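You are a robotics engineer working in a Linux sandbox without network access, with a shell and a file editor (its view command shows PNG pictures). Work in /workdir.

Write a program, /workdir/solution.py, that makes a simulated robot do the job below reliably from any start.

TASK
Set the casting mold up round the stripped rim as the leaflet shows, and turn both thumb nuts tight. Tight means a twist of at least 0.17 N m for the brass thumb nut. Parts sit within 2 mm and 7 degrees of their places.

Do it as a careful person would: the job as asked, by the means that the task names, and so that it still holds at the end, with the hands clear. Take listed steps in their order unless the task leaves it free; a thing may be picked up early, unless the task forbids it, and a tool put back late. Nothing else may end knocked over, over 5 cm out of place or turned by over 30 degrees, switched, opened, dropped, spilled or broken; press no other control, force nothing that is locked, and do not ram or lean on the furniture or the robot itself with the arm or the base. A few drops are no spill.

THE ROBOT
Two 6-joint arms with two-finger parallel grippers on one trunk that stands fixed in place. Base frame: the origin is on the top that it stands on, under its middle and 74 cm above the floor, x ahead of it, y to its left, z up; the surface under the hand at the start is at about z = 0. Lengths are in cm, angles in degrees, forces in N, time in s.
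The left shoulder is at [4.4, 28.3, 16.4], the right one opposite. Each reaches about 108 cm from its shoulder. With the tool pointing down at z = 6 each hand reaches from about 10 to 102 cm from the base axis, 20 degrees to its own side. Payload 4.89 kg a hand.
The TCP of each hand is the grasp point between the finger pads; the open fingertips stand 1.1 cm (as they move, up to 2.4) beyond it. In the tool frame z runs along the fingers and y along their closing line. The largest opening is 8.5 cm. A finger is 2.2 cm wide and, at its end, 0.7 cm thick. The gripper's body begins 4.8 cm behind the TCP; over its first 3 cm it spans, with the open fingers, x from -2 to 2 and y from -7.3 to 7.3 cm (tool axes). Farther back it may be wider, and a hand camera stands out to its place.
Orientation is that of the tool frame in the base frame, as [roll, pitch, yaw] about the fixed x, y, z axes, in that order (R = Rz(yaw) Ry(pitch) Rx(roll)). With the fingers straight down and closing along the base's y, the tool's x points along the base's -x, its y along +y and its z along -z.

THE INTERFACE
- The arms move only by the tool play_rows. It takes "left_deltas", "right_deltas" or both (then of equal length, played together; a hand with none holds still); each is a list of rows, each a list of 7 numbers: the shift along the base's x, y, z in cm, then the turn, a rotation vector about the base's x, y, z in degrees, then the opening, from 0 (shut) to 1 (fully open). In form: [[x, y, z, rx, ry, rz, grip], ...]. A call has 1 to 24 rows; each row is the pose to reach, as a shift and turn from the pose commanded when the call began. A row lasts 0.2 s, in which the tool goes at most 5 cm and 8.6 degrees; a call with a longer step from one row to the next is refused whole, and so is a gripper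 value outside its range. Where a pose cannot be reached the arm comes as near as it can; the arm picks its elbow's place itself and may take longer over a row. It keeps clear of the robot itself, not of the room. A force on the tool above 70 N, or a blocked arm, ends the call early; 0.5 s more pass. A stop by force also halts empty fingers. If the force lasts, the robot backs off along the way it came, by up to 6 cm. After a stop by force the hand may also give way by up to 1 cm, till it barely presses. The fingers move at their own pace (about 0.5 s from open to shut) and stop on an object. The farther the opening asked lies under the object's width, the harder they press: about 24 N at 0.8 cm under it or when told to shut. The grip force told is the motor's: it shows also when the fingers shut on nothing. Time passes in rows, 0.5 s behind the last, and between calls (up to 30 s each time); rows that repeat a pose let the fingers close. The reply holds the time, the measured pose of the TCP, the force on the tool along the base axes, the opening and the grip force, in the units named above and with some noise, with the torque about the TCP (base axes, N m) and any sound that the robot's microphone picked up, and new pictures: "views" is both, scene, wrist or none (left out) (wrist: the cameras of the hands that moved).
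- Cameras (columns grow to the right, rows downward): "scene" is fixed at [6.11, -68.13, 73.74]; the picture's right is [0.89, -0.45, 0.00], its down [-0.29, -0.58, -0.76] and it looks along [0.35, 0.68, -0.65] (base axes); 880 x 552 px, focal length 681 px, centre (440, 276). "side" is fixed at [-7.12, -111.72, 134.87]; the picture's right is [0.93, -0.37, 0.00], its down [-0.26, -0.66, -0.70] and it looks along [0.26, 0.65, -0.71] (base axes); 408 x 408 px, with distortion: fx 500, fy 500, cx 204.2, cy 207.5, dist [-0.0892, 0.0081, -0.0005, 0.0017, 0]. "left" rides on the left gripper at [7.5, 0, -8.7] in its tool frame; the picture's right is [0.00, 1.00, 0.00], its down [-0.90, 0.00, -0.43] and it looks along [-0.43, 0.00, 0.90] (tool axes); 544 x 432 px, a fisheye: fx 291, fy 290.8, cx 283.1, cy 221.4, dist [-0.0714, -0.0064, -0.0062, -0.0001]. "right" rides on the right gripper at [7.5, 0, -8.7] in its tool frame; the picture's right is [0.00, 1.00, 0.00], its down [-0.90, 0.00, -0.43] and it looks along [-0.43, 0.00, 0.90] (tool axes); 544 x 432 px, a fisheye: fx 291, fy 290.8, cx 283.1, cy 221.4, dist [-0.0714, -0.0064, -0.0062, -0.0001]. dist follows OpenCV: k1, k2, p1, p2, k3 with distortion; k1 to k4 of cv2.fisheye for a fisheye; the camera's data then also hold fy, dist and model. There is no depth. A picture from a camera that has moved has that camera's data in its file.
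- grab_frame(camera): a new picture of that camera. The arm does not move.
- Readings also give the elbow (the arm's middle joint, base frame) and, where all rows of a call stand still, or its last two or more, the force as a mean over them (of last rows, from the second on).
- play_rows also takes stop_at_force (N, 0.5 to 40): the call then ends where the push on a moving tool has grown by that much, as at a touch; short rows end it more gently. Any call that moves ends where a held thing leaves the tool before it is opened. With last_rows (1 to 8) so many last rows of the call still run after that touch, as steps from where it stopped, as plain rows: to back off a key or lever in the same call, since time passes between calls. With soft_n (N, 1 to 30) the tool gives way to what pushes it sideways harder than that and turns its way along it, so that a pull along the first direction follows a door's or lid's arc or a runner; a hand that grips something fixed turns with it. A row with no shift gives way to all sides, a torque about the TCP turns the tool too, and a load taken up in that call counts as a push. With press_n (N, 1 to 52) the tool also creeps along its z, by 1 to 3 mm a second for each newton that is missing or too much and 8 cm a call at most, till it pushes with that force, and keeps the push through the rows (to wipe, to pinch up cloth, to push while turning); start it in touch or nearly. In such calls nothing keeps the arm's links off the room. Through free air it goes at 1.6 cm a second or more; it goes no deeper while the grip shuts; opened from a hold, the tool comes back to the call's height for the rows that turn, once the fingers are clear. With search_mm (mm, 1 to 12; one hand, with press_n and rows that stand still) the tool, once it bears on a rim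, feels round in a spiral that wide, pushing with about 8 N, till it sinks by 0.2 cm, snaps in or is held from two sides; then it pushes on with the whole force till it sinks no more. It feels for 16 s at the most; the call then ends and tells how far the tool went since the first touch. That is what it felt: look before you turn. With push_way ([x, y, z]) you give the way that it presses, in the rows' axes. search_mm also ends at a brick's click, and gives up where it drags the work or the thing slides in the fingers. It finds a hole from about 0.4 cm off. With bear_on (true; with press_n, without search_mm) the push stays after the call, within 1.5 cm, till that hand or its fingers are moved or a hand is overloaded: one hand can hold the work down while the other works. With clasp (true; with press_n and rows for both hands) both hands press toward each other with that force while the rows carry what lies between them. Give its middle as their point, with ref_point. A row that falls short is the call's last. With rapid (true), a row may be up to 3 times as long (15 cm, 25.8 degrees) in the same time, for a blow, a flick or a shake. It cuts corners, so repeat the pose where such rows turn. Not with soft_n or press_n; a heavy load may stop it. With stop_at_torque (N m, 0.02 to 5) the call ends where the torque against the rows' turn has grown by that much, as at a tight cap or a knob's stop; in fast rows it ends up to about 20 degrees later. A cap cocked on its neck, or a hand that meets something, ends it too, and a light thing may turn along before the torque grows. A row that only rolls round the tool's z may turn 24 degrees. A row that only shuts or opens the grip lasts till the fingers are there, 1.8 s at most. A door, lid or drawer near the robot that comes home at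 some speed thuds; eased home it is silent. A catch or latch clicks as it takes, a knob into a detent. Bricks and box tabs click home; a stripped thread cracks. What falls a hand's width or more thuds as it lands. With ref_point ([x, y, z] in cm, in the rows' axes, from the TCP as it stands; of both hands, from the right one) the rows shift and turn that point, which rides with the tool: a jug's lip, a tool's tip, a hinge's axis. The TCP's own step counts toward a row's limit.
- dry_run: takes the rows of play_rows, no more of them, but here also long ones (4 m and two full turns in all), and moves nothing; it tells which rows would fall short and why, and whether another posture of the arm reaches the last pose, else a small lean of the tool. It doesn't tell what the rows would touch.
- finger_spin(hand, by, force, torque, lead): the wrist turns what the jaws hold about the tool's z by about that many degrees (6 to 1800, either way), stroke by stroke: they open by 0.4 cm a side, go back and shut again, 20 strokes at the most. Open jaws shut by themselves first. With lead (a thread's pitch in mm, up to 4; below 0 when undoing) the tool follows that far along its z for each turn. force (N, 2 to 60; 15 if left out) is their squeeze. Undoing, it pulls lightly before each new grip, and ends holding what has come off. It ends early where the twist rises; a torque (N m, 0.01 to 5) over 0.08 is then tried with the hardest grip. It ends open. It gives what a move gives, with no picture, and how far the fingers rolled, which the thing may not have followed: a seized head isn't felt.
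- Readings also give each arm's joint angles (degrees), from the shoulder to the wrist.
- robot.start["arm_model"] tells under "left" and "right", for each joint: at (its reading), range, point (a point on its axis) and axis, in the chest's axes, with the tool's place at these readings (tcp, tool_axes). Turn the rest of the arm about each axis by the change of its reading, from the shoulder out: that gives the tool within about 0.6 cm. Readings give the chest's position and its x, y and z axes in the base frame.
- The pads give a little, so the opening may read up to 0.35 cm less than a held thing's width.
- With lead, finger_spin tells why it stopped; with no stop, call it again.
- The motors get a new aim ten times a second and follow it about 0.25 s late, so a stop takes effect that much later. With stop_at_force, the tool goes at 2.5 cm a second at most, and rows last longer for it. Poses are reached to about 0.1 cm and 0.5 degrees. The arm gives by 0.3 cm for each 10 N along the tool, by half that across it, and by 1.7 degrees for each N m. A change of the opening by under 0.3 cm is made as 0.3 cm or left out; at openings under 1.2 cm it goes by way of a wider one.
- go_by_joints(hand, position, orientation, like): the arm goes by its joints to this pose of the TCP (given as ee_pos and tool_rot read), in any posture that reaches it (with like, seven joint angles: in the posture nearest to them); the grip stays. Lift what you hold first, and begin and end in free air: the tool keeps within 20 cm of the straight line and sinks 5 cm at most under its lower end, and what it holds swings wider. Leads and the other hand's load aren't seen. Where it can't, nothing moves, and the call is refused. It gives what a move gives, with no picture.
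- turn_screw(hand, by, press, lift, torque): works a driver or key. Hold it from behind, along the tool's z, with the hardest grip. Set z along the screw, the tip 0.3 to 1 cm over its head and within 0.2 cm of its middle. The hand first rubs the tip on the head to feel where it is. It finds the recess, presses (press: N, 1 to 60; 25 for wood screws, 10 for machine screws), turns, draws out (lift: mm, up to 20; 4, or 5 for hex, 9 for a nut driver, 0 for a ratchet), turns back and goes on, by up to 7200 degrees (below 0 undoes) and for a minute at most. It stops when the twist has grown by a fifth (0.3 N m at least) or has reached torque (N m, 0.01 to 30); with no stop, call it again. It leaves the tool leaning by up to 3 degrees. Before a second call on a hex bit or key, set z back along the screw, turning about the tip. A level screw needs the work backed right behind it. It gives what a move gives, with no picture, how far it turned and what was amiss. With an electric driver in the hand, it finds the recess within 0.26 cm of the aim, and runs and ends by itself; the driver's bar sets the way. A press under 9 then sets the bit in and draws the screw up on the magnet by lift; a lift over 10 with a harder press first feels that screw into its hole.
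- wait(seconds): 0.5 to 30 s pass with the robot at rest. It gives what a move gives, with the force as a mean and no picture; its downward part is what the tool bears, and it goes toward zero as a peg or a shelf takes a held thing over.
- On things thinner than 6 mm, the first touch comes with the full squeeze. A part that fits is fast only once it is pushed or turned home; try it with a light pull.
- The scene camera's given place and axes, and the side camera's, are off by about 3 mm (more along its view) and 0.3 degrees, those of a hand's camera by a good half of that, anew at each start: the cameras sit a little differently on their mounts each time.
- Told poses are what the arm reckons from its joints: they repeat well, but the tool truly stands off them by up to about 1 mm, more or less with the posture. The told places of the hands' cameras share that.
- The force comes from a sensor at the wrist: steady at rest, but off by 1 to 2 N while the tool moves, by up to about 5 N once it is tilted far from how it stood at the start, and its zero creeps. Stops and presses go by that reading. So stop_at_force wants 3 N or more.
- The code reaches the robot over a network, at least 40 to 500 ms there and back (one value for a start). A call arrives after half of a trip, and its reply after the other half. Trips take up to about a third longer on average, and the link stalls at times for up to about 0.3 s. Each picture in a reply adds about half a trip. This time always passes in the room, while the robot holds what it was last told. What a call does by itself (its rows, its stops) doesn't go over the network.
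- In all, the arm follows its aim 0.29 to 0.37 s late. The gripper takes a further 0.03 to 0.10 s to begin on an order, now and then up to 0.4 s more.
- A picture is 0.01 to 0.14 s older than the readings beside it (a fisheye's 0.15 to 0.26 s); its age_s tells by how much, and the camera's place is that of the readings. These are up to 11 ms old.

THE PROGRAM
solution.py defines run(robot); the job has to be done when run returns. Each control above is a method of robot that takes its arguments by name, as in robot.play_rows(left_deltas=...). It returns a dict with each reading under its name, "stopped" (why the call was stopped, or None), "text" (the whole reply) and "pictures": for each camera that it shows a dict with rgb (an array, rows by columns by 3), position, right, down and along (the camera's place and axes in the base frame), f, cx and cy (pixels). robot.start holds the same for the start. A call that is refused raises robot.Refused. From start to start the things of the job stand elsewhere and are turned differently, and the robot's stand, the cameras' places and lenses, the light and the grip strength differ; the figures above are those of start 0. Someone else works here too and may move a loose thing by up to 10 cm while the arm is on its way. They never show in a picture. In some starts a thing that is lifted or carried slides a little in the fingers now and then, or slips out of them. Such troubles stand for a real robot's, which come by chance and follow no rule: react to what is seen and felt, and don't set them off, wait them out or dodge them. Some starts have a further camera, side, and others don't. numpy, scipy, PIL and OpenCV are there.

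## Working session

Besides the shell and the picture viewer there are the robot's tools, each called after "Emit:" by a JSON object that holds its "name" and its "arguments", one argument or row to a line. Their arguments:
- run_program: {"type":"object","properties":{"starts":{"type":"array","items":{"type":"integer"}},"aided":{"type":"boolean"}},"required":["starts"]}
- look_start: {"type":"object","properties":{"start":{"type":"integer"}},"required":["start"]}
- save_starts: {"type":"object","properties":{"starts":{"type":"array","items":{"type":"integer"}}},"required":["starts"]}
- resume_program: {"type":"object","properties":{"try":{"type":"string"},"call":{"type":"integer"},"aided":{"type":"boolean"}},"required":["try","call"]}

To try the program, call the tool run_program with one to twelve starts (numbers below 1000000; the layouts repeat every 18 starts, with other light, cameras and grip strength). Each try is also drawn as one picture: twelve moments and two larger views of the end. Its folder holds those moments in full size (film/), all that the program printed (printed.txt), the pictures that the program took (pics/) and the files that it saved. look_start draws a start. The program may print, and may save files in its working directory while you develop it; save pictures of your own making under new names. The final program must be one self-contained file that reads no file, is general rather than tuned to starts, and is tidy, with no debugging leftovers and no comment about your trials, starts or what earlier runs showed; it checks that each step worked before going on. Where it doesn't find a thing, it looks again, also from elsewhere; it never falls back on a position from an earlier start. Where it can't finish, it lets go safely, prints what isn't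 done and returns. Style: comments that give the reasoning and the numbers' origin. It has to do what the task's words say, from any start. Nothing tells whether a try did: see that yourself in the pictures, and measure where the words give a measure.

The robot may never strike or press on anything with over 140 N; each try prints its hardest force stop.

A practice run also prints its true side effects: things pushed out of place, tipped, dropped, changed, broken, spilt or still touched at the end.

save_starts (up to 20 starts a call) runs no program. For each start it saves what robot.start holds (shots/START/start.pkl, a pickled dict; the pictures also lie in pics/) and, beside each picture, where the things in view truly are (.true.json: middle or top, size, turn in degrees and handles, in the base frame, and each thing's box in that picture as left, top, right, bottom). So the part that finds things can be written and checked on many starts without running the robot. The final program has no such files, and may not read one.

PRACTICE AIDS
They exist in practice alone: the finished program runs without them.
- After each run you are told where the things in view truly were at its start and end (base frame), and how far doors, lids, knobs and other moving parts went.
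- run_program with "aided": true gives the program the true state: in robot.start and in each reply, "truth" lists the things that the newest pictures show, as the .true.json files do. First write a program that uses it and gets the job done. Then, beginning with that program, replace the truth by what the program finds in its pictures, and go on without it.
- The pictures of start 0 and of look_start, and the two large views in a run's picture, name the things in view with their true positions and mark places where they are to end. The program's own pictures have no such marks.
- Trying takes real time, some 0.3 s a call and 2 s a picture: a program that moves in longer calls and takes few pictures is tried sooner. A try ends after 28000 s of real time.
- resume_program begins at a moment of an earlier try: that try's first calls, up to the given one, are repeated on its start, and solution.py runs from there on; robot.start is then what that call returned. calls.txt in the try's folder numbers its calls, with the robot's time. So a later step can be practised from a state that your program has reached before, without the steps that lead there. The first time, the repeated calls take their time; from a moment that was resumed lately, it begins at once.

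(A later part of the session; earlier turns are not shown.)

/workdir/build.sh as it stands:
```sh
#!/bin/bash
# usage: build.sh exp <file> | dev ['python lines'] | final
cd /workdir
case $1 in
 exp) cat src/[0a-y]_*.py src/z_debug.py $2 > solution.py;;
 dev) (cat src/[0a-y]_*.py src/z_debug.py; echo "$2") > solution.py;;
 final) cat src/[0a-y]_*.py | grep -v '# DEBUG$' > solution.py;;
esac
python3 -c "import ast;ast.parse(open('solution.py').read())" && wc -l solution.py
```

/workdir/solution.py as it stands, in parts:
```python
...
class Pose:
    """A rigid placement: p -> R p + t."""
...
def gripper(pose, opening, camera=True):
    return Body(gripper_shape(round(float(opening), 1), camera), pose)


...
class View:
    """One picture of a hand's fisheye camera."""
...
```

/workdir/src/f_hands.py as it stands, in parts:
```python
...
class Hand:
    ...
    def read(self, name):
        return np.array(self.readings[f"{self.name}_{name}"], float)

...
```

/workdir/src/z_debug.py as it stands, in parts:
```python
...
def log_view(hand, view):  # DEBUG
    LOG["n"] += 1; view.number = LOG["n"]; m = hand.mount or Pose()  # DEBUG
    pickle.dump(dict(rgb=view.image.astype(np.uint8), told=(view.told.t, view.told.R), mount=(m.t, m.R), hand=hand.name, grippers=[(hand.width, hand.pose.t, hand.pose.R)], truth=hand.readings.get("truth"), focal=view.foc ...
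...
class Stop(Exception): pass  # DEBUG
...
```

```bash
cd /workdir; sed -n 1261,1610p solution.py
```

```text
        outward = turn((self.bearing(centre) + self.side * 90) * Z) @ X
        back = self.side * unit(np.cross(outward, pose.R[:, 2]))
        return Body(WRIST, Pose(centre, np.c_[back, outward, np.cross(back, outward)]))

    def distance(self, point):
        return np.linalg.norm(point[:2] - self.pivot)

    def reachable(self, pose):
        """That pose, pushed into the ring round the arm's foot that the hand can reach."""
        out, distance = np.append(unit(pose.t[:2] - self.pivot), 0), self.distance(pose.t)
        return pose.shifted(out * (np.clip(distance, NEAREST, FARTHEST - 0.33 * pose.t[2]) - distance))

    def serves(self, point):
        """Whether it can look at a thing there from all round, and take it."""
        return NEAREST + 0.5 < self.distance(point) < FARTHEST - 6

    def upright(self, pose):
        """That pose with the fingers straight down, if it leans much."""
        if angle(pose.R[:, 2], -Z) < 10:
            return pose
        return self.reachable(Pose(pose.t, pointing(self.bearing(pose.t) + self.roll(pose))))

    def way(self, start, goal, step):
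        """Poses after start on the way to goal, rolling the way round that the wrist can."""
        yaws = [self.roll(p) + self.bearing(p(WRIST_AT)) for p in (start, goal)]
        leans = [yaw_and_lean(p.R)[1] for p in (start, goal)]
        turning = abs(yaws[1] - yaws[0]) + np.linalg.norm(leans[1] - leans[0])
        length = np.linalg.norm(goal.t - start.t)
        count = int(max(length / step, turning / 8.0)) + 1
        poses = [Pose(start.t + s * (goal.t - start.t),
                      turn(leans[0] + s * (leans[1] - leans[0])) @ pointing(yaws[0] + s * (yaws[1] - yaws[0])))
                 for s in np.arange(1, count) / count]
        return [*(map(self.reachable, poses) if length > 10 else poses), goal]

    def rows(self, poses):
        grip = float(np.clip(self.opening / FULL_OPEN, 0, 1))
        rows = [[*(pose.t - self.aim.t).tolist(), *turn_vector(pose.R @ self.aim.R.T).tolist(), grip] for pose in poses]
        return {f"{self.name}_deltas": rows}

    def reaches(self, *goals):
        if any(abs(self.roll(goal)) > 165 for goal in goals):
            return False
        poses = self.way(self.aim, goals[0], 20)
        return "fall short" not in self.call("dry_run", **self.rows([*poses[:-1][5::6], *goals]))["text"]

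    def play(self, poses, picture=False, **options):
        """Follow poses; 22 rows a call keep its turn under 180 degrees. Tells why it ended early, if it did."""
        for first in range(0, len(poses), 22):
            part = poses[first:first + 22]
            last = picture and first + 22 >= len(poses)
            reply = self.call("play_rows", **self.rows(part), **options, **({"views": "wrist"} if last else {}))
            trouble = reply["stopped"] or ("can't reach" if "out of reach" in reply["text"] else None)
            # A call that ends early leaves the hand commanded to where it is.
            self.aim = self.pose if trouble or "press_n" in options else part[-1]
            if trouble:
                return trouble

    def move(self, *goals, settle=0, picture=False):
        """Move through free air. The arm follows 0.3 s late, so it waits a row at each corner."""
        poses = []
        for start, goal in zip((self.aim, *goals), goals):
            if np.abs(goal.t - start.t).max() > 0.01 or np.abs(goal.R - start.R).max() > 0.001:
                poses += poses[-1:] + self.way(start, goal, 4.2)
        trouble = self.play((poses or [self.aim]) + [goals[-1]] * settle, picture)
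        if trouble:
            raise Trouble(f"the {self.name} hand: {trouble}")

    def look(self, *goals):
        """Move and take a picture; it is up to 0.26 s old, so the hand first stands for three rows."""
        self.move(*goals, settle=3, picture=True)
        # At rest, the hand is within 0.1 cm and 0.5 degrees of what is commanded. If it seems further off, it was
        # being pressed aside when a call last ended early, and the aim noted then was wrong by that much.
        error = self.aim.inv() @ self.pose
        if np.linalg.norm(error.t) > 0.12 or np.linalg.norm(turn_vector(error.R)) > 0.6:
            self.aim = self.pose
        view = View(self.readings["pictures"][self.name], self.mount or Pose(), gripper(self.pose, self.width, False))
        return view

    def feel(self, *legs, force=4):
        """Move along legs of (goal, cm a row) till something is touched; True if it was."""
        poses = []
        for start, (goal, step) in zip((self.aim, *(goal for goal, _ in legs)), legs):
            poses += self.way(start, goal, step)
        return bool(self.play(poses + poses[-1:], stop_at_force=force))

    def search(self):
        """Feel round for the hole that the held part just missed, and push the part in; True if it was caught.
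        A harder push would tip a flat part out of the fingers."""
        return "it sank" in (self.play([self.aim] * 3, press_n=4, search_mm=3) or "")

    def spin(self, torque, **options):
        """Turn what is between the fingers along its thread. Tells the twist that stopped it, or 0."""
        text = self.call("finger_spin", hand=self.name, torque=torque, **options)["text"]
        self.aim, self.opening = self.pose, self.width
        slipped = re.search(r"slip, at about ([\d.]+) N m", text)
        return torque if "torque asked for" in text else float(slipped[1]) if slipped else 0

    def set_opening(self, opening):
        self.opening = opening
        self.play([self.aim] * 2)

    def swing_to(self, goal):
        """Swing the arm round its foot, high up, to that angle outward from straight ahead."""
        now = self.side * heading(self.aim.t[:2] - self.pivot)
        angles = self.side * np.linspace(max(now, 0), goal, int(abs(goal - max(now, 0)) / 35) + 2)
        stops = [Pose((*(self.pivot + 46 * turn(a * Z)[:2, 0]), HIGH), pointing(a)) for a in angles]
        if abs(goal - now) > 5:
            self.move(self.reachable(self.aim.at_height(HIGH)), *stops)


# ---------------------------------------------------------------------------
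# Ways to hold a part
# ---------------------------------------------------------------------------

# How far the hand may lean. With the camera on the lower side, that comes near the table sooner.
LEAN, LEAN_ON_CAMERA = 56, 46


class Hold(typing.NamedTuple):
    drawback: float
    tool: Pose
    width: float
    part: Body          # the part, or a twin of it
    up: np.ndarray      # what of it is to point up when it is put down; None if it goes into the mold


def opening_for(width, spare=1.0):
    # On their way to an opening under 1.2 the fingers first go wider.
    return float(np.clip(width + spare, 1.3, FULL_OPEN))


def may_lean(R, up):
    return angle(R[:, 2], -up) < LEAN and angle(R[:, 0], up) < 90 + LEAN_ON_CAMERA


def building_holds(part):
    """The holds with which a part goes into the mold."""
    kind = KINDS[part.shape]
    part = min(twins(part), key=lambda twin: round(twin.pose.tilt))
    # A small part on the table beside the board is taken higher up, where the fingers clear the board.
    tips = [(kind.tip + higher, higher / 2) for higher in (0, 0.45)[:1 + (part.shape in ROUND)]]
    reach = fingertip(kind.width - 0.15)
    holds = [Hold(drawback, part.pose @ Pose(Z * (tip + reach), pointing(yaw)), kind.width, part, None)
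             for tip, drawback in tips for yaw in kind.yaws]
    return [hold for hold in holds if may_lean(hold.tool.R, Z)]


def turning_holds(part, up):
    """The holds with which a part can be taken as it lies, and put down with its direction up pointing up.

    For a quarter turn the hand leans one way to take it and the other way to put it down.
    """
    holds = []
    for twin, (centre, half, axis) in itertools.product(twins(part), KINDS[part.shape].handles):
        later, closing = twin.pose.R @ up, twin.pose.R[:, axis]
        if abs(closing @ later) > 0.1:
            continue
        spans = [np.linspace(-h, h, min(int(h / 0.04), 18) + 1) if k != axis else [0] for k, h in enumerate(half)]
        patch = twin.pose(centre + np.array(list(itertools.product(*spans))))
        for lean in (-55, -45, *range(-40, 41, 10), 45, 55):
            fingers = turn(lean * closing) @ unit(np.cross(closing, np.cross(closing, later)))
            ways = [np.c_[np.cross(y, fingers), y, fingers] for y in (closing, -closing)]
            ways = [R for R in ways if may_lean(R, Z) and may_lean(R, later)]
            for drawback, tip in pad_places(twin, patch, half[axis], ways[0], later) if ways else ():
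                drawback += (abs(lean) + angle(fingers, -Z)) / 300
                width = 2 * half[axis]
                tcp = tip - fingers * fingertip(width - 0.15)
                holds += [Hold(drawback, Pose(tcp, R), width, twin, up) for R in ways]
    return sorted(holds, key=lambda hold: hold.drawback)


def pad_places(part, patch, half_width, R, later):
    """Good places for the middle of the fingertips on a patch of the part, each with its drawback.

    The pads should cover much of the patch, near the part's middle, and reach 0.4 past its edge, since the
    part's height is known to 0.1 only. Their corners have to stay 0.12 over what it lies on. Where they reach
    under what will be its underside, it falls that much when let go.
    """
    flat = (patch - patch[0]) @ R
    low, high = flat.min(0), flat.max(0)
    x, z = (grid.ravel() for grid in np.meshgrid(np.linspace(low[0] - 0.9, high[0] + 0.9, 37),
                                                 np.arange(low[2], min(high[2] + 1.2, low[2] + 3.4), 0.06)))
    tips = patch[0] + x[:, None] * R[:, 0] + z[:, None] * R[:, 2]
    over = lambda up: tips @ up - np.abs(up @ R[:, :2]) @ (1.1, half_width + 1.0) - (part.points() @ up).min() - 0.12
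    covered = (np.abs(flat[:, 0] - x[:, None]) < 1.05) & (flat[:, 2] < z[:, None] - 0.03)
    weights = covered / (covered.sum(1, keepdims=True) + 1e-9)
    # The length of an even spread of points is the root of 12 times their variance.
    length = np.sqrt(12 * np.abs(weights @ flat ** 2 - (weights @ flat) ** 2).sum(1))
    depth = (covered * (z[:, None] - flat[:, 2])).max(1)
    fall = np.maximum(-over(later), 0)
    drawbacks = (1.5 * fall - np.minimum(length, 1.2) - 2 * np.minimum(depth, 0.4)
                 + 0.08 * np.linalg.norm(weights @ patch - part.middle, axis=1) + 0.1 * np.maximum(0.3 - over(Z), 0))
    possible = (over(Z) > 0) & (length > 0.3) & (depth > 0.15) & (fall < 0.45)
    best = {}
    for k in sorted(np.flatnonzero(possible), key=lambda k: drawbacks[k]):
        best.setdefault((round(x[k] / 1.5), round(z[k] / 0.5)), (drawbacks[k], tips[k]))
    return list(best.values())


def ways_on(part):
    """Lists of holds, from those that take the part straight to the mold to those that only move it elsewhere."""
    yield building_holds(part)
    for up in KINDS[part.shape].ups:
        yield turning_holds(part, up)


# ---------------------------------------------------------------------------
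# The job. One hand works at a time; the other is swung out of its way.
# ---------------------------------------------------------------------------

# From 29 cm up a camera covers about 30 by 60 cm, so these stops show each place three times or more.
SURVEY = (40, 22), (28, 12), (38, 2), (28, -10), (40, -16), (36, -32), (28, -24)
# Glare or a bad angle would spoil a second round like the first, so each has its own shift and height.
ROUNDS = (0, 0, 29), (-6, 4, 25), (2, -4, 25)
# 0.17 N m is asked. The pads slip on a nut at 0.25 to 0.6, by the gripper's strength, so the first twist can
# always be felt. As the wrist's reading swings by 0.05, the nut is then taken on as far toward the second as it goes.
SNUG, TIGHT = 0.2, 0.4
PITCH = 1.0         # mm, of the M6 studs
TRIES = 20          # looks at one part; each leads to one move with it


class Job:
    def __init__(self, robot):
        readings = dict(robot.start)
        self.hand, self.idle = Hand(robot, "left", readings), Hand(robot, "right", readings)
        self.bench = Bench()
        self.load = None        # the held part, with its pose in the tool's axes
        self.hold = None        # how it was taken
        self.failed = []        # the tool's poses in which taking a part went wrong
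        self.misses = 0         # how often that has happened since a part was last moved
        self.rounds = itertools.cycle(ROUNDS)
        self.twisted = {}       # for each nut that has been turned, whether the wrist felt it go tight

    # --- Moving and looking ------------------------------------------------------

    def room(self, pose, limit, opening, but=None, stretch=1.0, load=None):
        """The clearance of hand, wrist and load with the tool at that pose."""
        movers = [gripper(pose, opening), self.hand.wrist(pose)]
        movers += [Body(load.shape, pose @ load.pose)] if load else []
        sides = self.bench.sides if angle(pose.R[:, 2], -Z) > 20 else []
        return clearance(movers, self.bench.things(but) + sides, limit, stretch)

    def route(self, goal):
        """Up, across and down, no higher than it takes to pass 1.5 cm clear of everything.
        The hand goes across upright, since its wrist sweeps far out when it leans."""
        hand = self.hand
        if apart(goal.t, hand.aim.t) < 0.5 and np.linalg.norm(turn_vector(goal.R @ hand.aim.R.T)) < 4:
            return (goal,)
        opening = hand.width if self.load else max(hand.width, hand.opening)
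        for height in (*np.arange(goal.t[2], HIGH, 1.0), HIGH):
            start, end = hand.aim.at_height(max(height, hand.aim.t[2])), goal.at_height(height)
            corners = start, hand.upright(start), hand.upright(end), end
            poses = [pose for leg in zip(corners, corners[1:]) for pose in hand.way(*leg, 2.0)]
            if all(self.room(pose, 1.5, opening, load=self.load) >= 1.5 for pose in poses[::-1]):
                break
        return *corners, goal

    def look_from(self, pose):
        """Take a picture from that pose, or from the nearest that is free and in reach."""
        hand = self.hand
        inward = ((35, 0, 0) - pose.t) * (1, 1, 0)
        for share in (0, 0.1, 0.2, 0.35, 0.5):
            there = hand.reachable(pose.shifted(share * inward))
            while self.bench.base and there.t[2] < HIGH and self.room(there, 2.0, FULL_OPEN) < 2.0:
                there = there.shifted(Z)
            if hand.reaches(there):
                return hand.look(*(self.route(there) if self.bench.base else [there]))
        raise Trouble(f"the {hand.name} hand can't get there to look")

    def look_at(self, body, turned=0):
        """Three pictures from a triangle over the body, so that no edge lies along all lines between them."""
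        hand = self.hand
        hand.opening = FULL_OPEN
        roll = np.clip(hand.roll(hand.aim), -100, 100)
        yaw = hand.bearing(body.middle) + roll - np.copysign(turned, roll)
        above = Pose(body.middle, pointing(yaw)).at_height(max(body.points()[:, 2].max() + 7, 11))
        poses = [above @ Pose((x, y, 0)) for x, y in ((0, -7), (-8, 0), (0, 7))]
        if apart(poses[2].t, hand.aim.t) < apart(poses[0].t, hand.aim.t):
            poses.reverse()
        return [self.look_from(pose) for pose in poses]

    def change_hands(self):
        self.hand.swing_to(PARKED)
        self.hand, self.idle = self.idle, self.hand
        self.hand.swing_to(0)

    # --- Getting to know the table -------------------------------------------------

    def survey(self):
        hand, bench = self.hand, self.bench
        hand.opening = FULL_OPEN
        stops = at_height(SURVEY, 0) + next(self.rounds)
        hand.move(hand.reachable(hand.aim.at_height(max(hand.aim.t[2], stops[0, 2]))))
        views = [self.look_from(Pose(stop, pointing(0))) for stop in stops]
        bench.find_fixtures(views)
        if not hand.mount:
            self.calibrate()
            for view in views:
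                view.pose = view.told @ hand.mount
            bench.find_fixtures(views)
        bench.find_parts(views)

    def calibrate(self):
        """The camera may sit 0.2 cm off its told place. Seen with the hand turned five ways, the base must stay
        where it is, and that tells the error. Each picture is fitted before the next, so none starts far off."""
        hand, bench, views, mount = self.hand, self.bench, [], Pose()
        hand.opening = FULL_OPEN
        base, others = Body(BASE, bench.base.pose), bench.things(bench.base)
        sight = turn(-(CAMERA_TILT - 5) * Y) @ Z        # a little over the fingers
        for yaw, lean in ((0, 0), (50, 0), (-60, 0), (-90, 25), (-130, -15)):
            R = pointing(hand.side * yaw, lean)
            views.append(self.look_from(Pose(base.pose(3 * Z) - R @ (CAMERA_AT + 22 * sight), R)))
            for view in views:
                view.pose = view.told @ mount
            # The board's height is known, and tells how far the camera sits along its view.
            base.pose = levelled(base.pose).at_height(BOARD_THICK)
            mount = mount @ fit(views, [base], [FLAT * (1, 1, 0.02, 1, 1, 1)], others, WIDE,
                                view_slack=ARM, mount_slack=MOUNT)
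        share = support(views, base, others).share
        if share < FOUND:
            bench.stale = True
            raise Trouble(f"the {hand.name} camera could not be checked on the base")
        hand.mount, bench.base = mount, base

    def candidate(self, step):
        """The loose part to use for a step: of two alike the nearer, which may also be in the other's way."""
        bench, shape = self.bench, STEPS[step][0]
        if bench.stale or not any(part.shape is shape for part in bench.loose):
            self.survey()
        parts = [part for part in bench.loose if part.shape is shape]
        if not parts:
            bench.refuted = []
            raise Trouble("it is nowhere in sight")
        return min(parts, key=lambda part: apart(part.middle, bench.seat(step).middle))

    def inspect(self, step, part):
        """Look at a part from close by, and follow it if it has rolled on or been moved."""
        bench, shape, misses = self.bench, part.shape, 0
        for _ in range(4):
            if self.idle.serves(part.middle) and not self.hand.serves(part.middle):
                self.change_hands()
            if not self.hand.mount:
                self.calibrate()
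            views = self.look_at(part, 70 * misses)
            at_mold = bench.base.distance(part.middle[None] * (1, 1, 0) + Z, 2) < 2
            if at_mold:
                bench.measure(views, bench.loose, ARM)
            seats = [bench.seat(step, height) for height in (0, 0.6) if at_mold]
            bench.loose.remove(part)
            found = bench.find(shape, views, around(part.middle, 12 + shape.size[0] / 2),
```

```bash
cd /workdir; sed -n 1611,1960p solution.py
```

```text
                               [(seats, SEATED), ([part], FREE)])
            # On its side, the rim hardly shows its faces from above; it keeps the way round that it had.
            if found and shape is RIM and 60 < found.pose.tilt < 120 and found.pose.R[:, 2] @ part.pose.R[:, 2] < -0.7:
                found, = flipped(found, [180 * X])
            misses += not found
            if misses == 2:
                break
            bench.loose.append(found or part)
            if found and apart(found.middle, part.middle) < 2.5:
                if at_mold:
                    bench.review(views)
                return found
            part = found or part
        bench.refuted.append((shape, part.middle))
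        bench.stale = True
        raise Trouble("it is not where it was seen")

    # --- Picking up and putting down ---------------------------------------------------

    def approach(self, hold):
        """From where the hand comes down: with the fingertips over the part, sliding past the faces to be gripped."""
        closing = hold.tool.R[:, 1]
        up = unit(Z - closing * closing[2])
        lowest = hold.tool(Z * fingertip(hold.width))[2] - np.abs(hold.tool.R[2, :2]) @ (1.1, hold.width / 2 + 1)
        return hold.tool.shifted(up * max(hold.part.points()[:, 2].max() + 0.6 - lowest, 1) / up[2])

    def usable(self, holds, part, least=0.1):
        """The holds with room for the hand, each with the opening to come with; the roomiest and best first.
        Under the fingertips a quarter of the gap will do."""
        hand, rated = self.hand, []
        for hold in holds[:400]:
            if abs(hand.roll(hold.tool)) > 160:
                continue
            for spare in (1.0, 0.5):
                opening = opening_for(hold.width, spare)
                gap = min(self.room(hold.tool, 0.5, width, part, 4.0) for width in (opening, hold.width))
                if gap > least:
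                    break
            else:
                continue
            way = hand.way(hold.tool, self.approach(hold), 1.2)
            if (clearance([gripper(hold.tool, hold.width + 0.5)], [part or hold.part], 0.1) > 0.05
                    and all(self.room(pose, 0.2, opening, part) > least for pose in way)):
                tried = sum(np.linalg.norm(pose(2 * (Y + Z)) - hold.tool(2 * (Y + Z))) < 0.7 for pose in self.failed)
                turning = abs(hand.roll(hold.tool) - hand.roll(hand.aim)) / 4000
                rated.append((hold.drawback - gap - 0.6 * spare + tried + turning, hold, opening))
            if len(rated) == 24:
                break
        return [rest for _, *rest in sorted(rated, key=lambda entry: entry[0])]

    def first_in_reach(self, holds, part, least=0.1):
        return next(((hold, opening) for hold, opening in self.usable(holds, part, least)[:8]
                     if self.hand.reaches(self.approach(hold), hold.tool)), None)

    def choose_hold(self, part):
        """The hold that gets the part furthest on. In a tight place the fingers may have to brush past things."""
        for least, holds in ((least, holds) for least in (0.1, -0.2) for holds in ways_on(part)):
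            if choice := self.first_in_reach(holds, part, least):
                return choice

    def pushes(self, part):
        """Strokes with the shut fingers that take a part into the open, as (from, to), the best first."""
        bench, points, shifts = self.bench, part.points(), []
        along = heading(max(part.pose.R.T, key=lambda axis: np.ptp(points @ (axis * (1, 1, 0)))))
        for yaw in range(0, 360, 30):
            way, ends = turn((along + yaw) * Z) @ X, []
            # A flat side that is pushed aslant goes its own way.
            aslant = yaw % 90 > 0 and part.shape not in ROUND
            # The longest stroke takes a wall from the middle of the leaflet's foot past its end.
            for length in range(1, 29):
                moved = Body(part.shape, part.pose.shifted(length * way + 0.15 * Z))
                if clearance([moved], bench.things(part), 0, 20) < -0.1:
                    break
                # A finger needs 2 cm beside the part.
                free = np.minimum(bench.gaps(moved.points(), part), 2).mean()
                ends.append((0.01 * length + 0.005 * apart(moved.middle, bench.base.middle) + aslant - free, length))
                if free == 2 and length > 2:
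                    break
            shifts += [(*min(ends[2:]), way)] if ends[2:] else []
        for _, length, way in sorted(shifts, key=lambda shift: shift[0]):
            R = min((pointing(heading(way) + side) for side in (90, -90)),
                    key=lambda R: abs(self.hand.roll(Pose(part.middle, R))))
            # Pushed low and in line with its middle, it neither tips nor swings round.
            spots = sorted(points, key=lambda p: abs(np.cross(p - part.middle, way)[2]) + p[2] + (p @ way) / 2)
            for point, z in ((p, z) for p in spots for z in (points[:, 2].min() + 0.2, p[2] - 0.25)):
                start = Pose(point - 2 * way, R).at_height(z + fingertip(0))
                stroke = [start.shifted(s * way) for s in range(length + 2)]
                if (all(clearance([gripper(start.shifted(z * Z), 0)], [part], 0.3) >= 0.3 for z in (0, 2, 4))
                        and all(self.room(pose, 0.2, 0, part, 2.0) >= 0.2 for pose in stroke)):
                    yield start, stroke[-1]
                    break

    def nudge(self, part):
        """Push a part into the open; one that leans on something then falls flat. False if there is no way to."""
        hand = self.hand
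        for start, end in self.pushes(part):
            over = start.at_height(part.points()[:, 2].max() + 1 + fingertip(0))
            if hand.reaches(over, start, end):
                hand.opening = 0
                hand.move(*self.route(over), settle=2)
                if not hand.feel((start, 0.3)):
                    hand.feel((end, 0.3))
                part.pose = part.pose.shifted((hand.aim.t - start.t) * (1, 1, 0))
                back = hand.aim.shifted(0.5 * unit(start.t - end.t))
                hand.move(back, back.at_height(over.t[2]))
                self.misses = 0
                return True
        return False

    def pick(self, part, hold, opening):
        hand, approach = self.hand, self.approach(hold)
        self.failed.append(hold.tool)
        self.misses += 1
        hand.opening = opening
        hand.move(*self.route(approach), settle=1)
        # A touch just short of the goal is the board's edge or the like under a fingertip; the hold is still good.
        may_lack = 0.45 if part.shape in ROUND else 0.2
        if hand.feel((hold.tool, 0.3)) and np.linalg.norm(hand.pose.t - hold.tool.t) > may_lack:
            hand.move(approach)
            raise Trouble("a finger met something on the way down")
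        # 0.8 under the width gives the full grip, and on nothing the fingers don't swing down into the table.
        hand.set_opening(max(hold.width - 0.9, 0))
        # The pads square the part up and centre it between them; the rest of the hand's error stays.
        error = hand.pose.inv() @ hold.tool
        held = Pose(error.t * (1, 0, 1), turn(turn_vector(error.R) * Y)) @ hold.tool.inv() @ hold.part.pose
        # No part weighs 3 N, so one that takes 8 N to lift is caught in something.
        if abs(hand.width - hold.width) > 0.25 or (hand.feel((hand.aim.shifted(Z), 0.4), force=8)
                                                   and self.gripping(hold)):
            hand.set_opening(opening)
            hand.move(approach)
            raise Trouble("the fingers didn't get it")
        self.failed.pop()
        self.misses = 0
        self.bench.loose.remove(part)
        self.load, self.hold = Body(part.shape, held), hold
        self.check_load()

    def gripping(self, hold):
        return abs(self.hand.width - hold.width) < 0.3

    def check_load(self):
        if not self.gripping(self.hold):
            raise Trouble("it slipped out of the fingers")

    def let_go(self):
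        """Open a little, note where the part is, and draw the fingers up clear of it."""
        hand = self.hand
        part = Body(self.load.shape, hand.pose @ self.load.pose)
        hand.set_opening(opening_for(self.hold.width, 0.6))
        self.load = None
        self.bench.loose.append(part)
        hand.move(self.approach(self.hold._replace(tool=hand.aim, part=part)).shifted(Z))

    def free_spots(self):
        """Places on the board, those in the open and near the hand first, 4 cm apart."""
        bench, hand = self.bench, self.hand
        spots = at_height(np.mgrid[TABLE[0]:TABLE[1], TABLE[2]:TABLE[3]].reshape(2, -1).T, 0)
        reach = np.linalg.norm(spots[:, :2] - hand.pivot, axis=1)
        spots = spots[(bench.board.shape.solids[0].distance(spots, 10) < -3.5) & (reach > 32) & (reach < 65)]
        merits = np.minimum(bench.gaps(spots), 8) - 0.04 * np.linalg.norm(spots - hand.aim.t, axis=1)
        chosen = []
        for spot in spots[np.argsort(-merits)]:
            if len(chosen) < 14 and all(apart(spot, other) >= 4 for other in chosen):
                chosen.append(spot)
        return chosen

    def put_down(self, up):
        """Put the held part on a free spot of the board, with its direction up pointing up,
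        and if possible turned so that the hand can take it on from there."""
        hand, load, bench = self.hand, self.load, self.bench
        R = hand.aim.R @ load.pose.R
        opening = opening_for(self.hold.width)
        turns = [turn(yaw * Z) @ swing(R @ up, Z) @ R for yaw in sorted(range(-150, 181, 30), key=abs)]
        rank = [tuple(other) for other in KINDS[load.shape].ups].index(tuple(up))
        for picky, spot, R in itertools.product((True, False), self.free_spots(), turns):
            part = resting(load.shape, R, spot, BOARD_THICK)
            goal = part.pose @ load.pose.inv()
            over = goal.shifted(1.5 * Z)
            if (abs(hand.roll(goal)) > 160 or clearance([part], bench.things(bench.board), 1.0, 2.0) < 1.0
                    or self.room(goal.shifted(0.6 * Z), 0.8, opening, bench.board) < 0.8
                    or not hand.reaches(goal.shifted(5 * Z), goal)):
                continue
            if picky and not self.first_in_reach(next(itertools.islice(ways_on(part), rank, None))[:8], None):
                continue
            hand.move(*self.route(over))
            self.check_load()
            # Slowly at the end: it may hang lower than it was taken, and a fingertip may touch first.
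            hand.feel((goal.shifted(0.8 * Z), 0.2), (goal.shifted(-0.3 * Z), 0.06), force=3)
            return self.let_go()
        raise Trouble("there is no room to put it down")

    # --- Building ------------------------------------------------------------------------

    def tool_at(self, step, yaw):
        """The tool's pose with the held part in its seat, turned by yaw."""
        return self.bench.seat(step).pose @ level(0, 0, 0, yaw) @ self.load.pose.inv()

    def choose_yaw(self, step):
        """How to turn the part in its seat so that the fingers have room, and hide least of the base."""
        hand, shape, options = self.hand, self.load.shape, []
        for yaw in ANY if shape in ROUND else (0,) if shape is PLATE else (0, 180):
            pose = self.tool_at(step, yaw).shifted(Z * (KINDS[shape].rest + 0.15))
            gap = min(self.room(pose, 0.5, opening, stretch=4.0) for opening in (hand.width, opening_for(hand.width)))
            drawback = (0.005 * apart(pose(CAMERA_AT), self.bench.base.middle) + 10 * (abs(hand.roll(pose)) > 160)
                        + abs(hand.roll(pose) - hand.roll(hand.aim)) / 4000)
            options.append((drawback - gap, yaw))
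        return min(options)[1]

    def line_up(self, step, yaw):
        """Hold the part 1.2 cm over where it would first touch. One picture then shows both the base and how the
        part sits in the fingers, in which it may have slid down. Returns the tool's pose at the seat."""
        hand, shape = self.hand, self.load.shape
        for _ in range(3):
            hover = self.tool_at(step, yaw).shifted(Z * (KINDS[shape].entry + 1.2))
            view = hand.look(*self.route(hover))
            self.check_load()
            parts = [Body(shape, hand.pose @ self.load.pose.shifted(slid * Z)) for slid in (0, 0.35, 0.7, 1.05)]
            # The pads leave it no play across them; it can only shift and swing between them.
            for part in parts:
                fit([view], [part], [np.array([0.06, 0.04, 0.15, 0.2, 1.2, 0.3])], (), FINE, hand.pose.R)
            supports = [support([view], part) for part in parts]
            best = np.argmax([found.margin + 2 * (k == 0) for k, found in enumerate(supports)])
            if supports[best].share > 0.4:
                self.load.pose = hand.pose.inv() @ parts[best].pose
            self.bench.measure([view], [Body(shape, hand.pose @ self.load.pose), *self.bench.loose])
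            goal = self.tool_at(step, yaw)
            if apart(goal.t, hover.t) < 0.3:
                return goal
        raise Trouble("it could not be lined up")

    def insert(self, step):
        """Lower the held part into its seat and let go. Its play is about 0.05 cm, no more than the arm's
        scatter, so where it catches on the way in, the hand feels round for the hole."""
        hand, kind = self.hand, KINDS[self.load.shape]
        yaw = self.choose_yaw(step)
        for _ in range(2):
            goal = self.line_up(step, yaw)
            legs = [(kind.entry + 0.3, 0.2), (kind.entry - 0.35, 0.1), (kind.rest + 0.4, 0.3), (kind.rest - 0.3, 0.1)]
            hand.feel(*((goal.shifted(z * Z), pace) for z, pace in (legs if kind.entry - kind.rest > 1 else legs[::3])))
            short = lambda: hand.pose.t[2] - goal.t[2] - kind.rest
            caught = short() < 0.2 or (self.gripping(self.hold) and hand.search())
            # Whether it really sits is seen afterwards.
            if caught or short() < max(0.35, (kind.entry - kind.rest) / 2) or not self.gripping(self.hold):
                return self.let_go()
            hand.move(hand.aim.at_height(goal.t[2] + kind.entry + 1.2))
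        raise Trouble("it doesn't go into its place")

    def tighten(self, step, nut):
        """Run a nut down its stud, six turns, and on until the wrist feels the twist."""
        hand, kind = self.hand, KINDS[NUT]
        seat = self.bench.seat(step).pose.t
        lowest = Pose(seat + Z * (kind.tip + fingertip(kind.width)), pointing(hand.bearing(seat)))
        grasp = lowest.shifted(Z * (nut.pose.t[2] - seat[2]))

        def turn_to(torque, degrees, **options):
            twist = hand.spin(by=degrees, lead=PITCH, torque=torque, **options)
            # The hand wanders by 0.1 cm a call and would drag the mold along, so it is set back over the stud.
            hand.move(lowest.at_height(max(hand.aim.t[2], lowest.t[2])))
            return twist >= SNUG

        hand.opening = opening_for(kind.width)
        hand.move(*self.route(grasp.shifted(2.5 * Z)), settle=1)
        if hand.feel((grasp, 0.3)):
            raise Trouble("a finger met something on the way down")
        # A call makes about three turns. Pads that slip evenly tell nothing, so the nut is then tried once more.
        for _ in range(4):
            self.twisted[step] = turn_to(SNUG, 1080) and (turn_to(TIGHT, 450, force=60) or turn_to(SNUG, 60))
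            if self.twisted[step]:
                break
        hand.move(hand.aim.shifted(3 * Z))

    def bring(self, step, part):
        """Get a part into its seat, or nearer to that: turned over, or out of a place where it can't be taken."""
        choice = self.choose_hold(part)
        if (not choice or self.misses > 1) and self.nudge(part):
            return
        if not choice:
            if self.idle.serves(part.middle):
                self.change_hands()
            raise Trouble("the hand can't get at it")
        self.pick(part, *choice)
        if self.hold.up is None:
            self.insert(step)
        else:
            self.put_down(self.hold.up)

    def advance(self, step):
        """Look at the step's part, and either find the step done or make the next move with it."""
        part = self.inspect(step, self.candidate(step))
        height, twisted = self.bench.over_seat(step, part), self.twisted.get(step)
        if height < 0.3 and (part.shape is not NUT or twisted):
            self.bench.accept(step, part)
        # A nut that was turned and hasn't gone down has missed its thread, and is put on afresh.
        # One that was felt to go tight must not be pulled at, whatever the pictures say.
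        elif part.shape is NUT and (height < (0.9 if twisted is None else 0.3)
                                    or (twisted and apart(part.middle, self.bench.seat(step).middle) < 0.5)):
            self.tighten(step, part)
        else:
            self.twisted.pop(step, None)
            self.bring(step, part)

    # --- The whole -------------------------------------------------------------------------

    def free_hand(self):
        """After trouble: put down what is still held, or note where it fell from, and get the hand up."""
        hand = self.hand
        if self.load and self.gripping(self.hold):
            part = Body(self.load.shape, hand.pose @ self.load.pose)
            ups = KINDS[part.shape].ups
            self.put_down(ups[0] if self.hold.up is None else min(ups, key=lambda up: angle(part.pose.R @ up, Z)))
        elif self.load:
            self.bench.loose.append(Body(self.load.shape, hand.pose @ self.load.pose))
            self.load = None
        hand.move(hand.aim.at_height(max(hand.aim.t[2], 16)))

    def run(self):
        names = [KINDS[shape].name for shape, _ in STEPS]
        to_do = lambda: [step for step in range(len(STEPS)) if step not in self.bench.placed]
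        tries, troubles, troubled = collections.Counter(), collections.Counter(), False
        while to_do() and tries[step := to_do()[0]] < TRIES:
            tries[step] += 1
            try:
                if troubled:
                    self.free_hand()
                self.idle.swing_to(PARKED)
                troubled = False
                self.advance(step)
            except Trouble as trouble:
                print(f"{names[step]}: {trouble}")
                troubled = True
                # When things keep going wrong, something else may have been taken for the part.
                troubles[step] += 1
                self.bench.stale |= troubles[step] % 3 == 0
        try:
            self.free_hand()
            for hand in (self.hand, self.idle):
                hand.swing_to(0)
        except Trouble as trouble:
            print(f"leaving the work: {trouble}")
        print("Not done: " + ", ".join(names[step] for step in to_do()) if to_do()
              else "The mold is set up and both nuts are tight.")


def run(robot):
    Job(robot).run()
```

```bash
cd /workdir; grep -n "DEBUG" src/*.py | cut -c1-170; tail -c 200 src/e_bench.py | cat -A | tail -5; grep -n -B3 -A3 "view = View" src/f_hands.py; python3 -m pyflakes solution.py 2>&1 | head; python3 -m pycodestyle --max-line-length=120 solution.py 2>&1 | head -20
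```

```text
src/e_bench.py:51:        log_walls(shares)  # DEBUG
src/e_bench.py:146:        log("  base", views[0].number, show(base.pose), "%.2f" % share)  # DEBUG
src/e_bench.py:171:            log_flip(shape, ways, merits)  # DEBUG
src/e_bench.py:182:        log_guess(part, merit, share, colour, sunk + 2 * afloat, slack is not FREE)  # DEBUG
src/e_bench.py:221:        log_fits(shape, views, fits)  # DEBUG
src/e_bench.py:254:                log("  review", step, shown, part and show(part.pose))  # DEBUG
src/f_hands.py:53:        log_call(self, control, arguments, reply)  # DEBUG
src/f_hands.py:143:        log_view(self, view)  # DEBUG
src/f_hands.py:162:        log("  spin", self.readings["fingers rolled"], self.readings["stopped"], show(self.pose), self.width)  # DEBUG
src/h_job.py:95:        if CONFIG.get("survey only"): raise Stop  # DEBUG
src/h_job.py:97:        log_bench(bench)  # DEBUG
src/h_job.py:116:        log("mount", hand.name, show(mount), show(base.pose), "%.2f" % share)  # DEBUG
src/h_job.py:246:                log("  nudge", show(start), show(end))  # DEBUG
src/h_job.py:271:        log("  grip", hand.name, show(hand.pose), "width", hold.width, hand.width, hand.read("contact_force"), "up", hold.up)  # DEBUG
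src/h_job.py:334:            log("  put down", show(part.pose), "tool", show(goal), "picky", picky)  # DEBUG
src/h_job.py:339:            log("  touched at %.2f" % (hand.pose.t[2] - goal.t[2]), hand.width, hand.read("contact_force"))  # DEBUG
src/h_job.py:374:            before = self.load.middle  # DEBUG
src/h_job.py:377:            log("  in hand", view.number, (self.load.middle - before).round(2), "tilt %.1f" % (hand.pose @ self.load.pose).tilt, ["%d/%d" % found for fou
src/h_job.py:394:            log("  down", (goal.R.T @ (hand.pose.t - goal.t)).round(2), "short %.2f" % short(), show(hand.pose))  # DEBUG
src/h_job.py:396:            log("  search", (goal.R.T @ (hand.pose.t - goal.t)).round(2), "short %.2f" % short(), caught, hand.width) if "search" in LOG["last"] else 0  
src/h_job.py:446:        log("  part", show(part.pose), "over seat %.2f" % height)  # DEBUG
src/h_job.py:476:        log_start(self)  # DEBUG
src/h_job.py:480:                log_step(self, step, names[step])  # DEBUG
src/h_job.py:494:            log_end(self)  # DEBUG
src/z_debug.py:3:import os, pickle, time, warnings; warnings.simplefilter('ignore', UserWarning)  # DEBUG
src/z_debug.py:4:LOG = {"n": 0, "calls": 0, "t0": time.process_time(), "last": ""}  # DEBUG
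src/z_debug.py:5:CONFIG = {}  # DEBUG
src/z_debug.py:6:def log(*a): print(*a, flush=True, file=open("log.txt", "a") if CONFIG.get("file") else None)  # DEBUG
src/z_debug.py:7:def log_call(hand, control, arguments, reply):  # DEBUG
src/z_debug.py:8:    if control == "dry_run":  # DEBUG
src/z_debug.py:9:        if "fall short" in reply["text"]: print("   dry", hand.name, np.round(list(arguments.values())[0][-1], 0), reply["text"][:200].replace("\n", " ")
src/z_debug.py:10:        return  # DEBUG
src/z_debug.py:11:    LOG["calls"] += 1; LOG["clock"] = reply["clock"]; LOG["last"] = " ".join(arguments)  # DEBUG
src/z_debug.py:12:    with open("trace.txt", "a") as f: print(LOG["calls"], reply["clock"], hand.name, control, {k: (len(v) if "deltas" in k else v) for k, v in arguments
src/z_debug.py:13:def log_view(hand, view):  # DEBUG
src/z_debug.py:14:    LOG["n"] += 1; view.number = LOG["n"]; m = hand.mount or Pose()  # DEBUG
src/z_debug.py:15:    pickle.dump(dict(rgb=view.image.astype(np.uint8), told=(view.told.t, view.told.R), mount=(m.t, m.R), hand=hand.name, grippers=[(hand.width, hand.pos
src/z_debug.py:16:def show(p):  # DEBUG
src/z_debug.py:17:    return "(%.2f %.2f %.2f | %.1f %.1f %.1f)" % (*p.t, *Rotation.from_matrix(p.R).as_euler("xyz", degrees=True))  # DEBUG
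src/z_debug.py:18:SHAPES = {k: v for k, v in dict(globals()).items() if isinstance(v, Shape)}  # DEBUG
src/z_debug.py:19:def shape_name(s): return next((k for k, v in SHAPES.items() if v is s), None)  # DEBUG
src/z_debug.py:20:def log_bench(b):  # DEBUG
src/z_debug.py:21:    log("bench base", show(b.base.pose), "stand", b.stand and show(b.stand.pose), "leaflet", b.leaflet and show(b.leaflet.pose), "board x %.1f" % b.boar
src/z_debug.py:22:    log("  ", "; ".join("%s %.1f %.1f" % (shape_name(p.shape), *p.middle[:2]) + (" t%.0f" % p.pose.tilt) * bool(p.pose.tilt > 5) for p in b.loose))  # D
src/z_debug.py:23:    if CONFIG.get("survey only"): raise Stop  # DEBUG
src/z_debug.py:24:GUESSES = []  # DEBUG
src/z_debug.py:25:def log_guess(part, *a): GUESSES.append((*a, part))  # DEBUG
src/z_debug.py:26:def log_fits(shape, views, fits):  # DEBUG
src/z_debug.py:27:    if len(views) < 5 and not CONFIG.get("quiet"):  # DEBUG
src/z_debug.py:28:        best = sorted(GUESSES, key=lambda g: -g[0])[:1]  # DEBUG
src/z_debug.py:29:        log("  find", views[0].number, shape_name(shape), "guesses", len(GUESSES), ["%.2f/%.2f%s t%.0f" % (f.merit, f.share, "free" * (f.slack is FREE),
src/z_debug.py:30:    if not CONFIG.get("keep"): GUESSES.clear()  # DEBUG
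src/z_debug.py:31:def dump_state(job):  # DEBUG
src/z_debug.py:32:    b = job.bench; P = lambda p: p and (p.t, p.R); B = lambda x: x and (shape_name(x.shape), P(x.pose))  # DEBUG
src/z_debug.py:33:    return dict(hand=job.hand.name, hands={h.name: (P(h.mount), P(h.aim), h.opening) for h in (job.hand, job.idle)}, board=b.board and b.board.shape.sol
src/z_debug.py:34:def load_bench(b, d):  # DEBUG
src/z_debug.py:35:    B = lambda x: x and Body(SHAPES[x[0]], Pose(*x[1]))  # DEBUG
src/z_debug.py:36:    b.board = block(d["board"][:4, :2], -1, BOARD_THICK, 0.5); b.stale = d.get("stale", False)  # DEBUG
src/z_debug.py:37:    b.sides = surroundings(b.board)  # DEBUG
src/z_debug.py:38:    b.leaflet, b.base, b.stand, b.loose = B(d["leaflet"]), B(d["base"]), B(d["stand"]), [B(x) for x in d["loose"]]  # DEBUG
src/z_debug.py:39:    b.placed = {k: Pose(*p) for k, p in d["placed"].items()} if isinstance(d["placed"], dict) else {k: Pose(*p) for k, (s, p) in enumerate(d["placed"])}
src/z_debug.py:40:def load_state(job, d):  # DEBUG
src/z_debug.py:41:    if job.hand.name != d["hand"]: job.hand, job.idle = job.idle, job.hand  # DEBUG
src/z_debug.py:42:    for h in (job.hand, job.idle):  # DEBUG
src/z_debug.py:43:        m, a, h.opening = d["hands"][h.name]; h.mount, h.aim = m and Pose(*m), Pose(*a)  # DEBUG
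src/z_debug.py:44:    load_bench(job.bench, d); job.twisted = d.get("twisted", {})  # DEBUG
src/z_debug.py:45:    if d["load"]: job.bench.loose.append(Body(SHAPES[d["load"][0]], job.hand.pose @ Pose(*d["load"][1])))  # DEBUG
src/z_debug.py:46:def log_step(job, step, what):  # DEBUG
src/z_debug.py:47:    if step >= CONFIG.get("last", 99) or LOG.get("clock", 0) > CONFIG.get("limit", 2600): raise Stop  # DEBUG
src/z_debug.py:48:    log("==", step, what, "clock", LOG.get("clock"), "view", LOG["n"], "cpu %.0f" % (time.process_time() - LOG["t0"]))  # DEBUG
src/z_debug.py:49:    pickle.dump(dump_state(job), open("state_%03d.pkl" % LOG["n"], "wb"))  # DEBUG
src/z_debug.py:50:def log_start(job):  # DEBUG
src/z_debug.py:51:    if CONFIG.get("state"): load_state(job, pickle.load(open(CONFIG["state"], "rb")))  # DEBUG
src/z_debug.py:52:    start = int("".join(c for c in os.getcwd().split("start")[-1] if c.isdigit()) or 0)  # DEBUG
src/z_debug.py:53:    drops = list(CONFIG.get("drops", {}).get(start, ())); rng = np.random.default_rng(start); line_up = job.line_up  # DEBUG
src/z_debug.py:54:    def dropping(step, yaw):  # DEBUG
src/z_debug.py:55:        if step not in drops: return line_up(step, yaw)  # DEBUG
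src/z_debug.py:56:        drops.remove(step); hand = job.hand; grip = hand.opening  # DEBUG
src/z_debug.py:57:        a, _, _, b, c = job.route(job.tool_at(step, yaw).shifted(Z * (KINDS[job.load.shape].entry + 1.2))); hand.move(a)  # DEBUG
src/z_debug.py:58:        poses = hand.way(a, b, 4.2)[:22]; cut = int(rng.uniform(*CONFIG.get("cut", (0.3, 1.0))) * len(poses)); rows = hand.rows((poses + poses[-1:] * 2)
src/z_debug.py:59:        for r in rows[hand.name + "_deltas"][cut:]: r[6] = min(1, (job.hold.width + 0.8) / FULL_OPEN)  # DEBUG
src/z_debug.py:60:        hand.call("play_rows", **rows); hand.aim = hand.pose; log("  INJECTED DROP at", show(hand.pose)); job.hold = job.hold._replace(width=-5)  # DEBU
src/z_debug.py:61:        raise Trouble("dropped on purpose")  # DEBUG
src/z_debug.py:62:    job.line_up = dropping  # DEBUG
src/z_debug.py:63:def log_end(job):  # DEBUG
src/z_debug.py:64:    hand = job.hand  # DEBUG
src/z_debug.py:65:    for step in (10, 11) if CONFIG.get("undo") and len(job.bench.placed) == 12 else ():  # DEBUG
src/z_debug.py:66:        at = job.bench.seat(step).pose.t + Z * (0.45 + fingertip(2.4)); grasp = Pose(at, pointing(hand.bearing(at))); hand.opening = 3.4  # DEBUG
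src/z_debug.py:67:        hand.move(*job.route(grasp.shifted(2.5 * Z)), settle=1); hand.feel((grasp, 0.3))  # DEBUG
src/z_debug.py:68:        def torque(): return np.array([hand.call("wait", seconds=0.5) and hand.read("ft_torque")[2] for _ in range(5)])  # DEBUG
src/z_debug.py:69:        zero = torque(); log("UNDO zero", zero.round(3)); zero = zero.mean(); hand.set_opening(0)  # DEBUG
src/z_debug.py:70:        def state():  # DEBUG
src/z_debug.py:71:            hand.move(hand.aim, settle=1, picture=True); t = hand.readings.get("truth") or []  # DEBUG
src/z_debug.py:72:            nut = min((x for x in t if "nut" in x["name"]), key=lambda x: apart(np.array(x["centre"]), at), default={}); base = next((x for x in t if "m
src/z_debug.py:73:            T = torque(); return "%.1f: T%.3f+-%.3f nut %s base %s" % (wrap(yaw_and_lean(hand.pose.R)[0] - yaw_and_lean(grasp.R)[0]), T.mean() - zero, T
src/z_debug.py:74:        log("UNDO", step, "force", hand.read("grip_force"), state())  # DEBUG
src/z_debug.py:75:        for a in CONFIG["undo"][step - 10]:  # DEBUG
src/z_debug.py:76:            hand.move(grasp.turned(turn(a * Z), at)); log("UNDO   ", a, state())  # DEBUG
src/z_debug.py:77:        hand.set_opening(3.6); hand.move(hand.aim.shifted(4 * Z))  # DEBUG
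src/z_debug.py:78:def log_flip(shape, ways, merits):  # DEBUG
src/z_debug.py:79:    if CONFIG.get("flips"): log("    flip", shape_name(shape), [(int(w.pose.tilt), round(float(w.points()[:, 2].min()), 2), round(float(m), 1)) for w, m
src/z_debug.py:80:def log_walls(shares):  # DEBUG
src/z_debug.py:81:    if CONFIG.get("walls"): print("%.2f/%.2f" % tuple(shares), end=" ")  # DEBUG
src/z_debug.py:82:class Stop(Exception): pass  # DEBUG
src/z_debug.py:83:whole_run = run  # DEBUG
src/z_debug.py:84:def run(robot):  # DEBUG
src/z_debug.py:85:    CONFIG["file"] = 1; globals()["print"] = lambda *a, _p=print, **k: (_p(*a, **k), k or log(*a))  # DEBUG
src/z_debug.py:86:    try: whole_run(robot)  # DEBUG
src/z_debug.py:87:    except Stop: print("STOPPED BY DEBUG LIMIT")  # DEBUG
part.middle - self.seat(step).middle) > 0.4:$
                self.loose.append(part)$
            elif part or colour_share(views, seat, self.things()) > 0.25:$
                self.placed[step] = pose$
139-        error = self.aim.inv() @ self.pose
140-        if np.linalg.norm(error.t) > 0.12 or np.linalg.norm(turn_vector(error.R)) > 0.6:
141-            self.aim = self.pose
142:        view = View(self.readings["pictures"][self.name], self.mount or Pose(), gripper(self.pose, self.width, False))
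143-        log_view(self, view)  # DEBUG
144-        return view
145-
python3.13: No module named pyflakes
python3.13: No module named pycodestyle
```

```bash
cd /workdir; cp -r src dev/src_bak_0900
python3 - <<'E'
p='src/f_hands.py'; s=open(p).read()
a='''        view = View(self.readings["pictures"][self.name], self.mount or Pose(), gripper(self.pose, self.width, False))
        log_view(self, view)  # DEBUG
        return view
'''
b='''        return View(self.readings["pictures"][self.name], self.mount or Pose(), gripper(self.pose, self.width, False))
'''
assert a in s; open(p,'w').write(s.replace(a,b))
open('src/e_bench.py','a').write('\n\n')
p='src/z_debug.py'; s=open(p).read()
s=s.replace('class Stop(Exception): pass  # DEBUG\n','''class Stop(Exception): pass  # DEBUG
plain_look = Hand.look  # DEBUG
def logged_look(self, *goals): view = plain_look(self, *goals); log_view(self, view); return view  # DEBUG
Hand.look = logged_look  # DEBUG
''')
open(p,'w').write(s)
E
./build.sh final; python3 dev/undefined.py | grep -v "unused local"; grep -n -B4 -A3 "^# The hands" solution.py; cp solution.py dev/final_0900.py
```

```text
1956 solution.py
unused globals: ['run']
unused methods: []
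long lines: []
1195-                self.placed[step] = pose
1196-
1197-
1198-# ---------------------------------------------------------------------------
1199:# The hands
1200-# ---------------------------------------------------------------------------
1201-
1202-DOWN = np.diag([-1.0, 1.0, -1.0])             # fingers down, camera toward the robot
```

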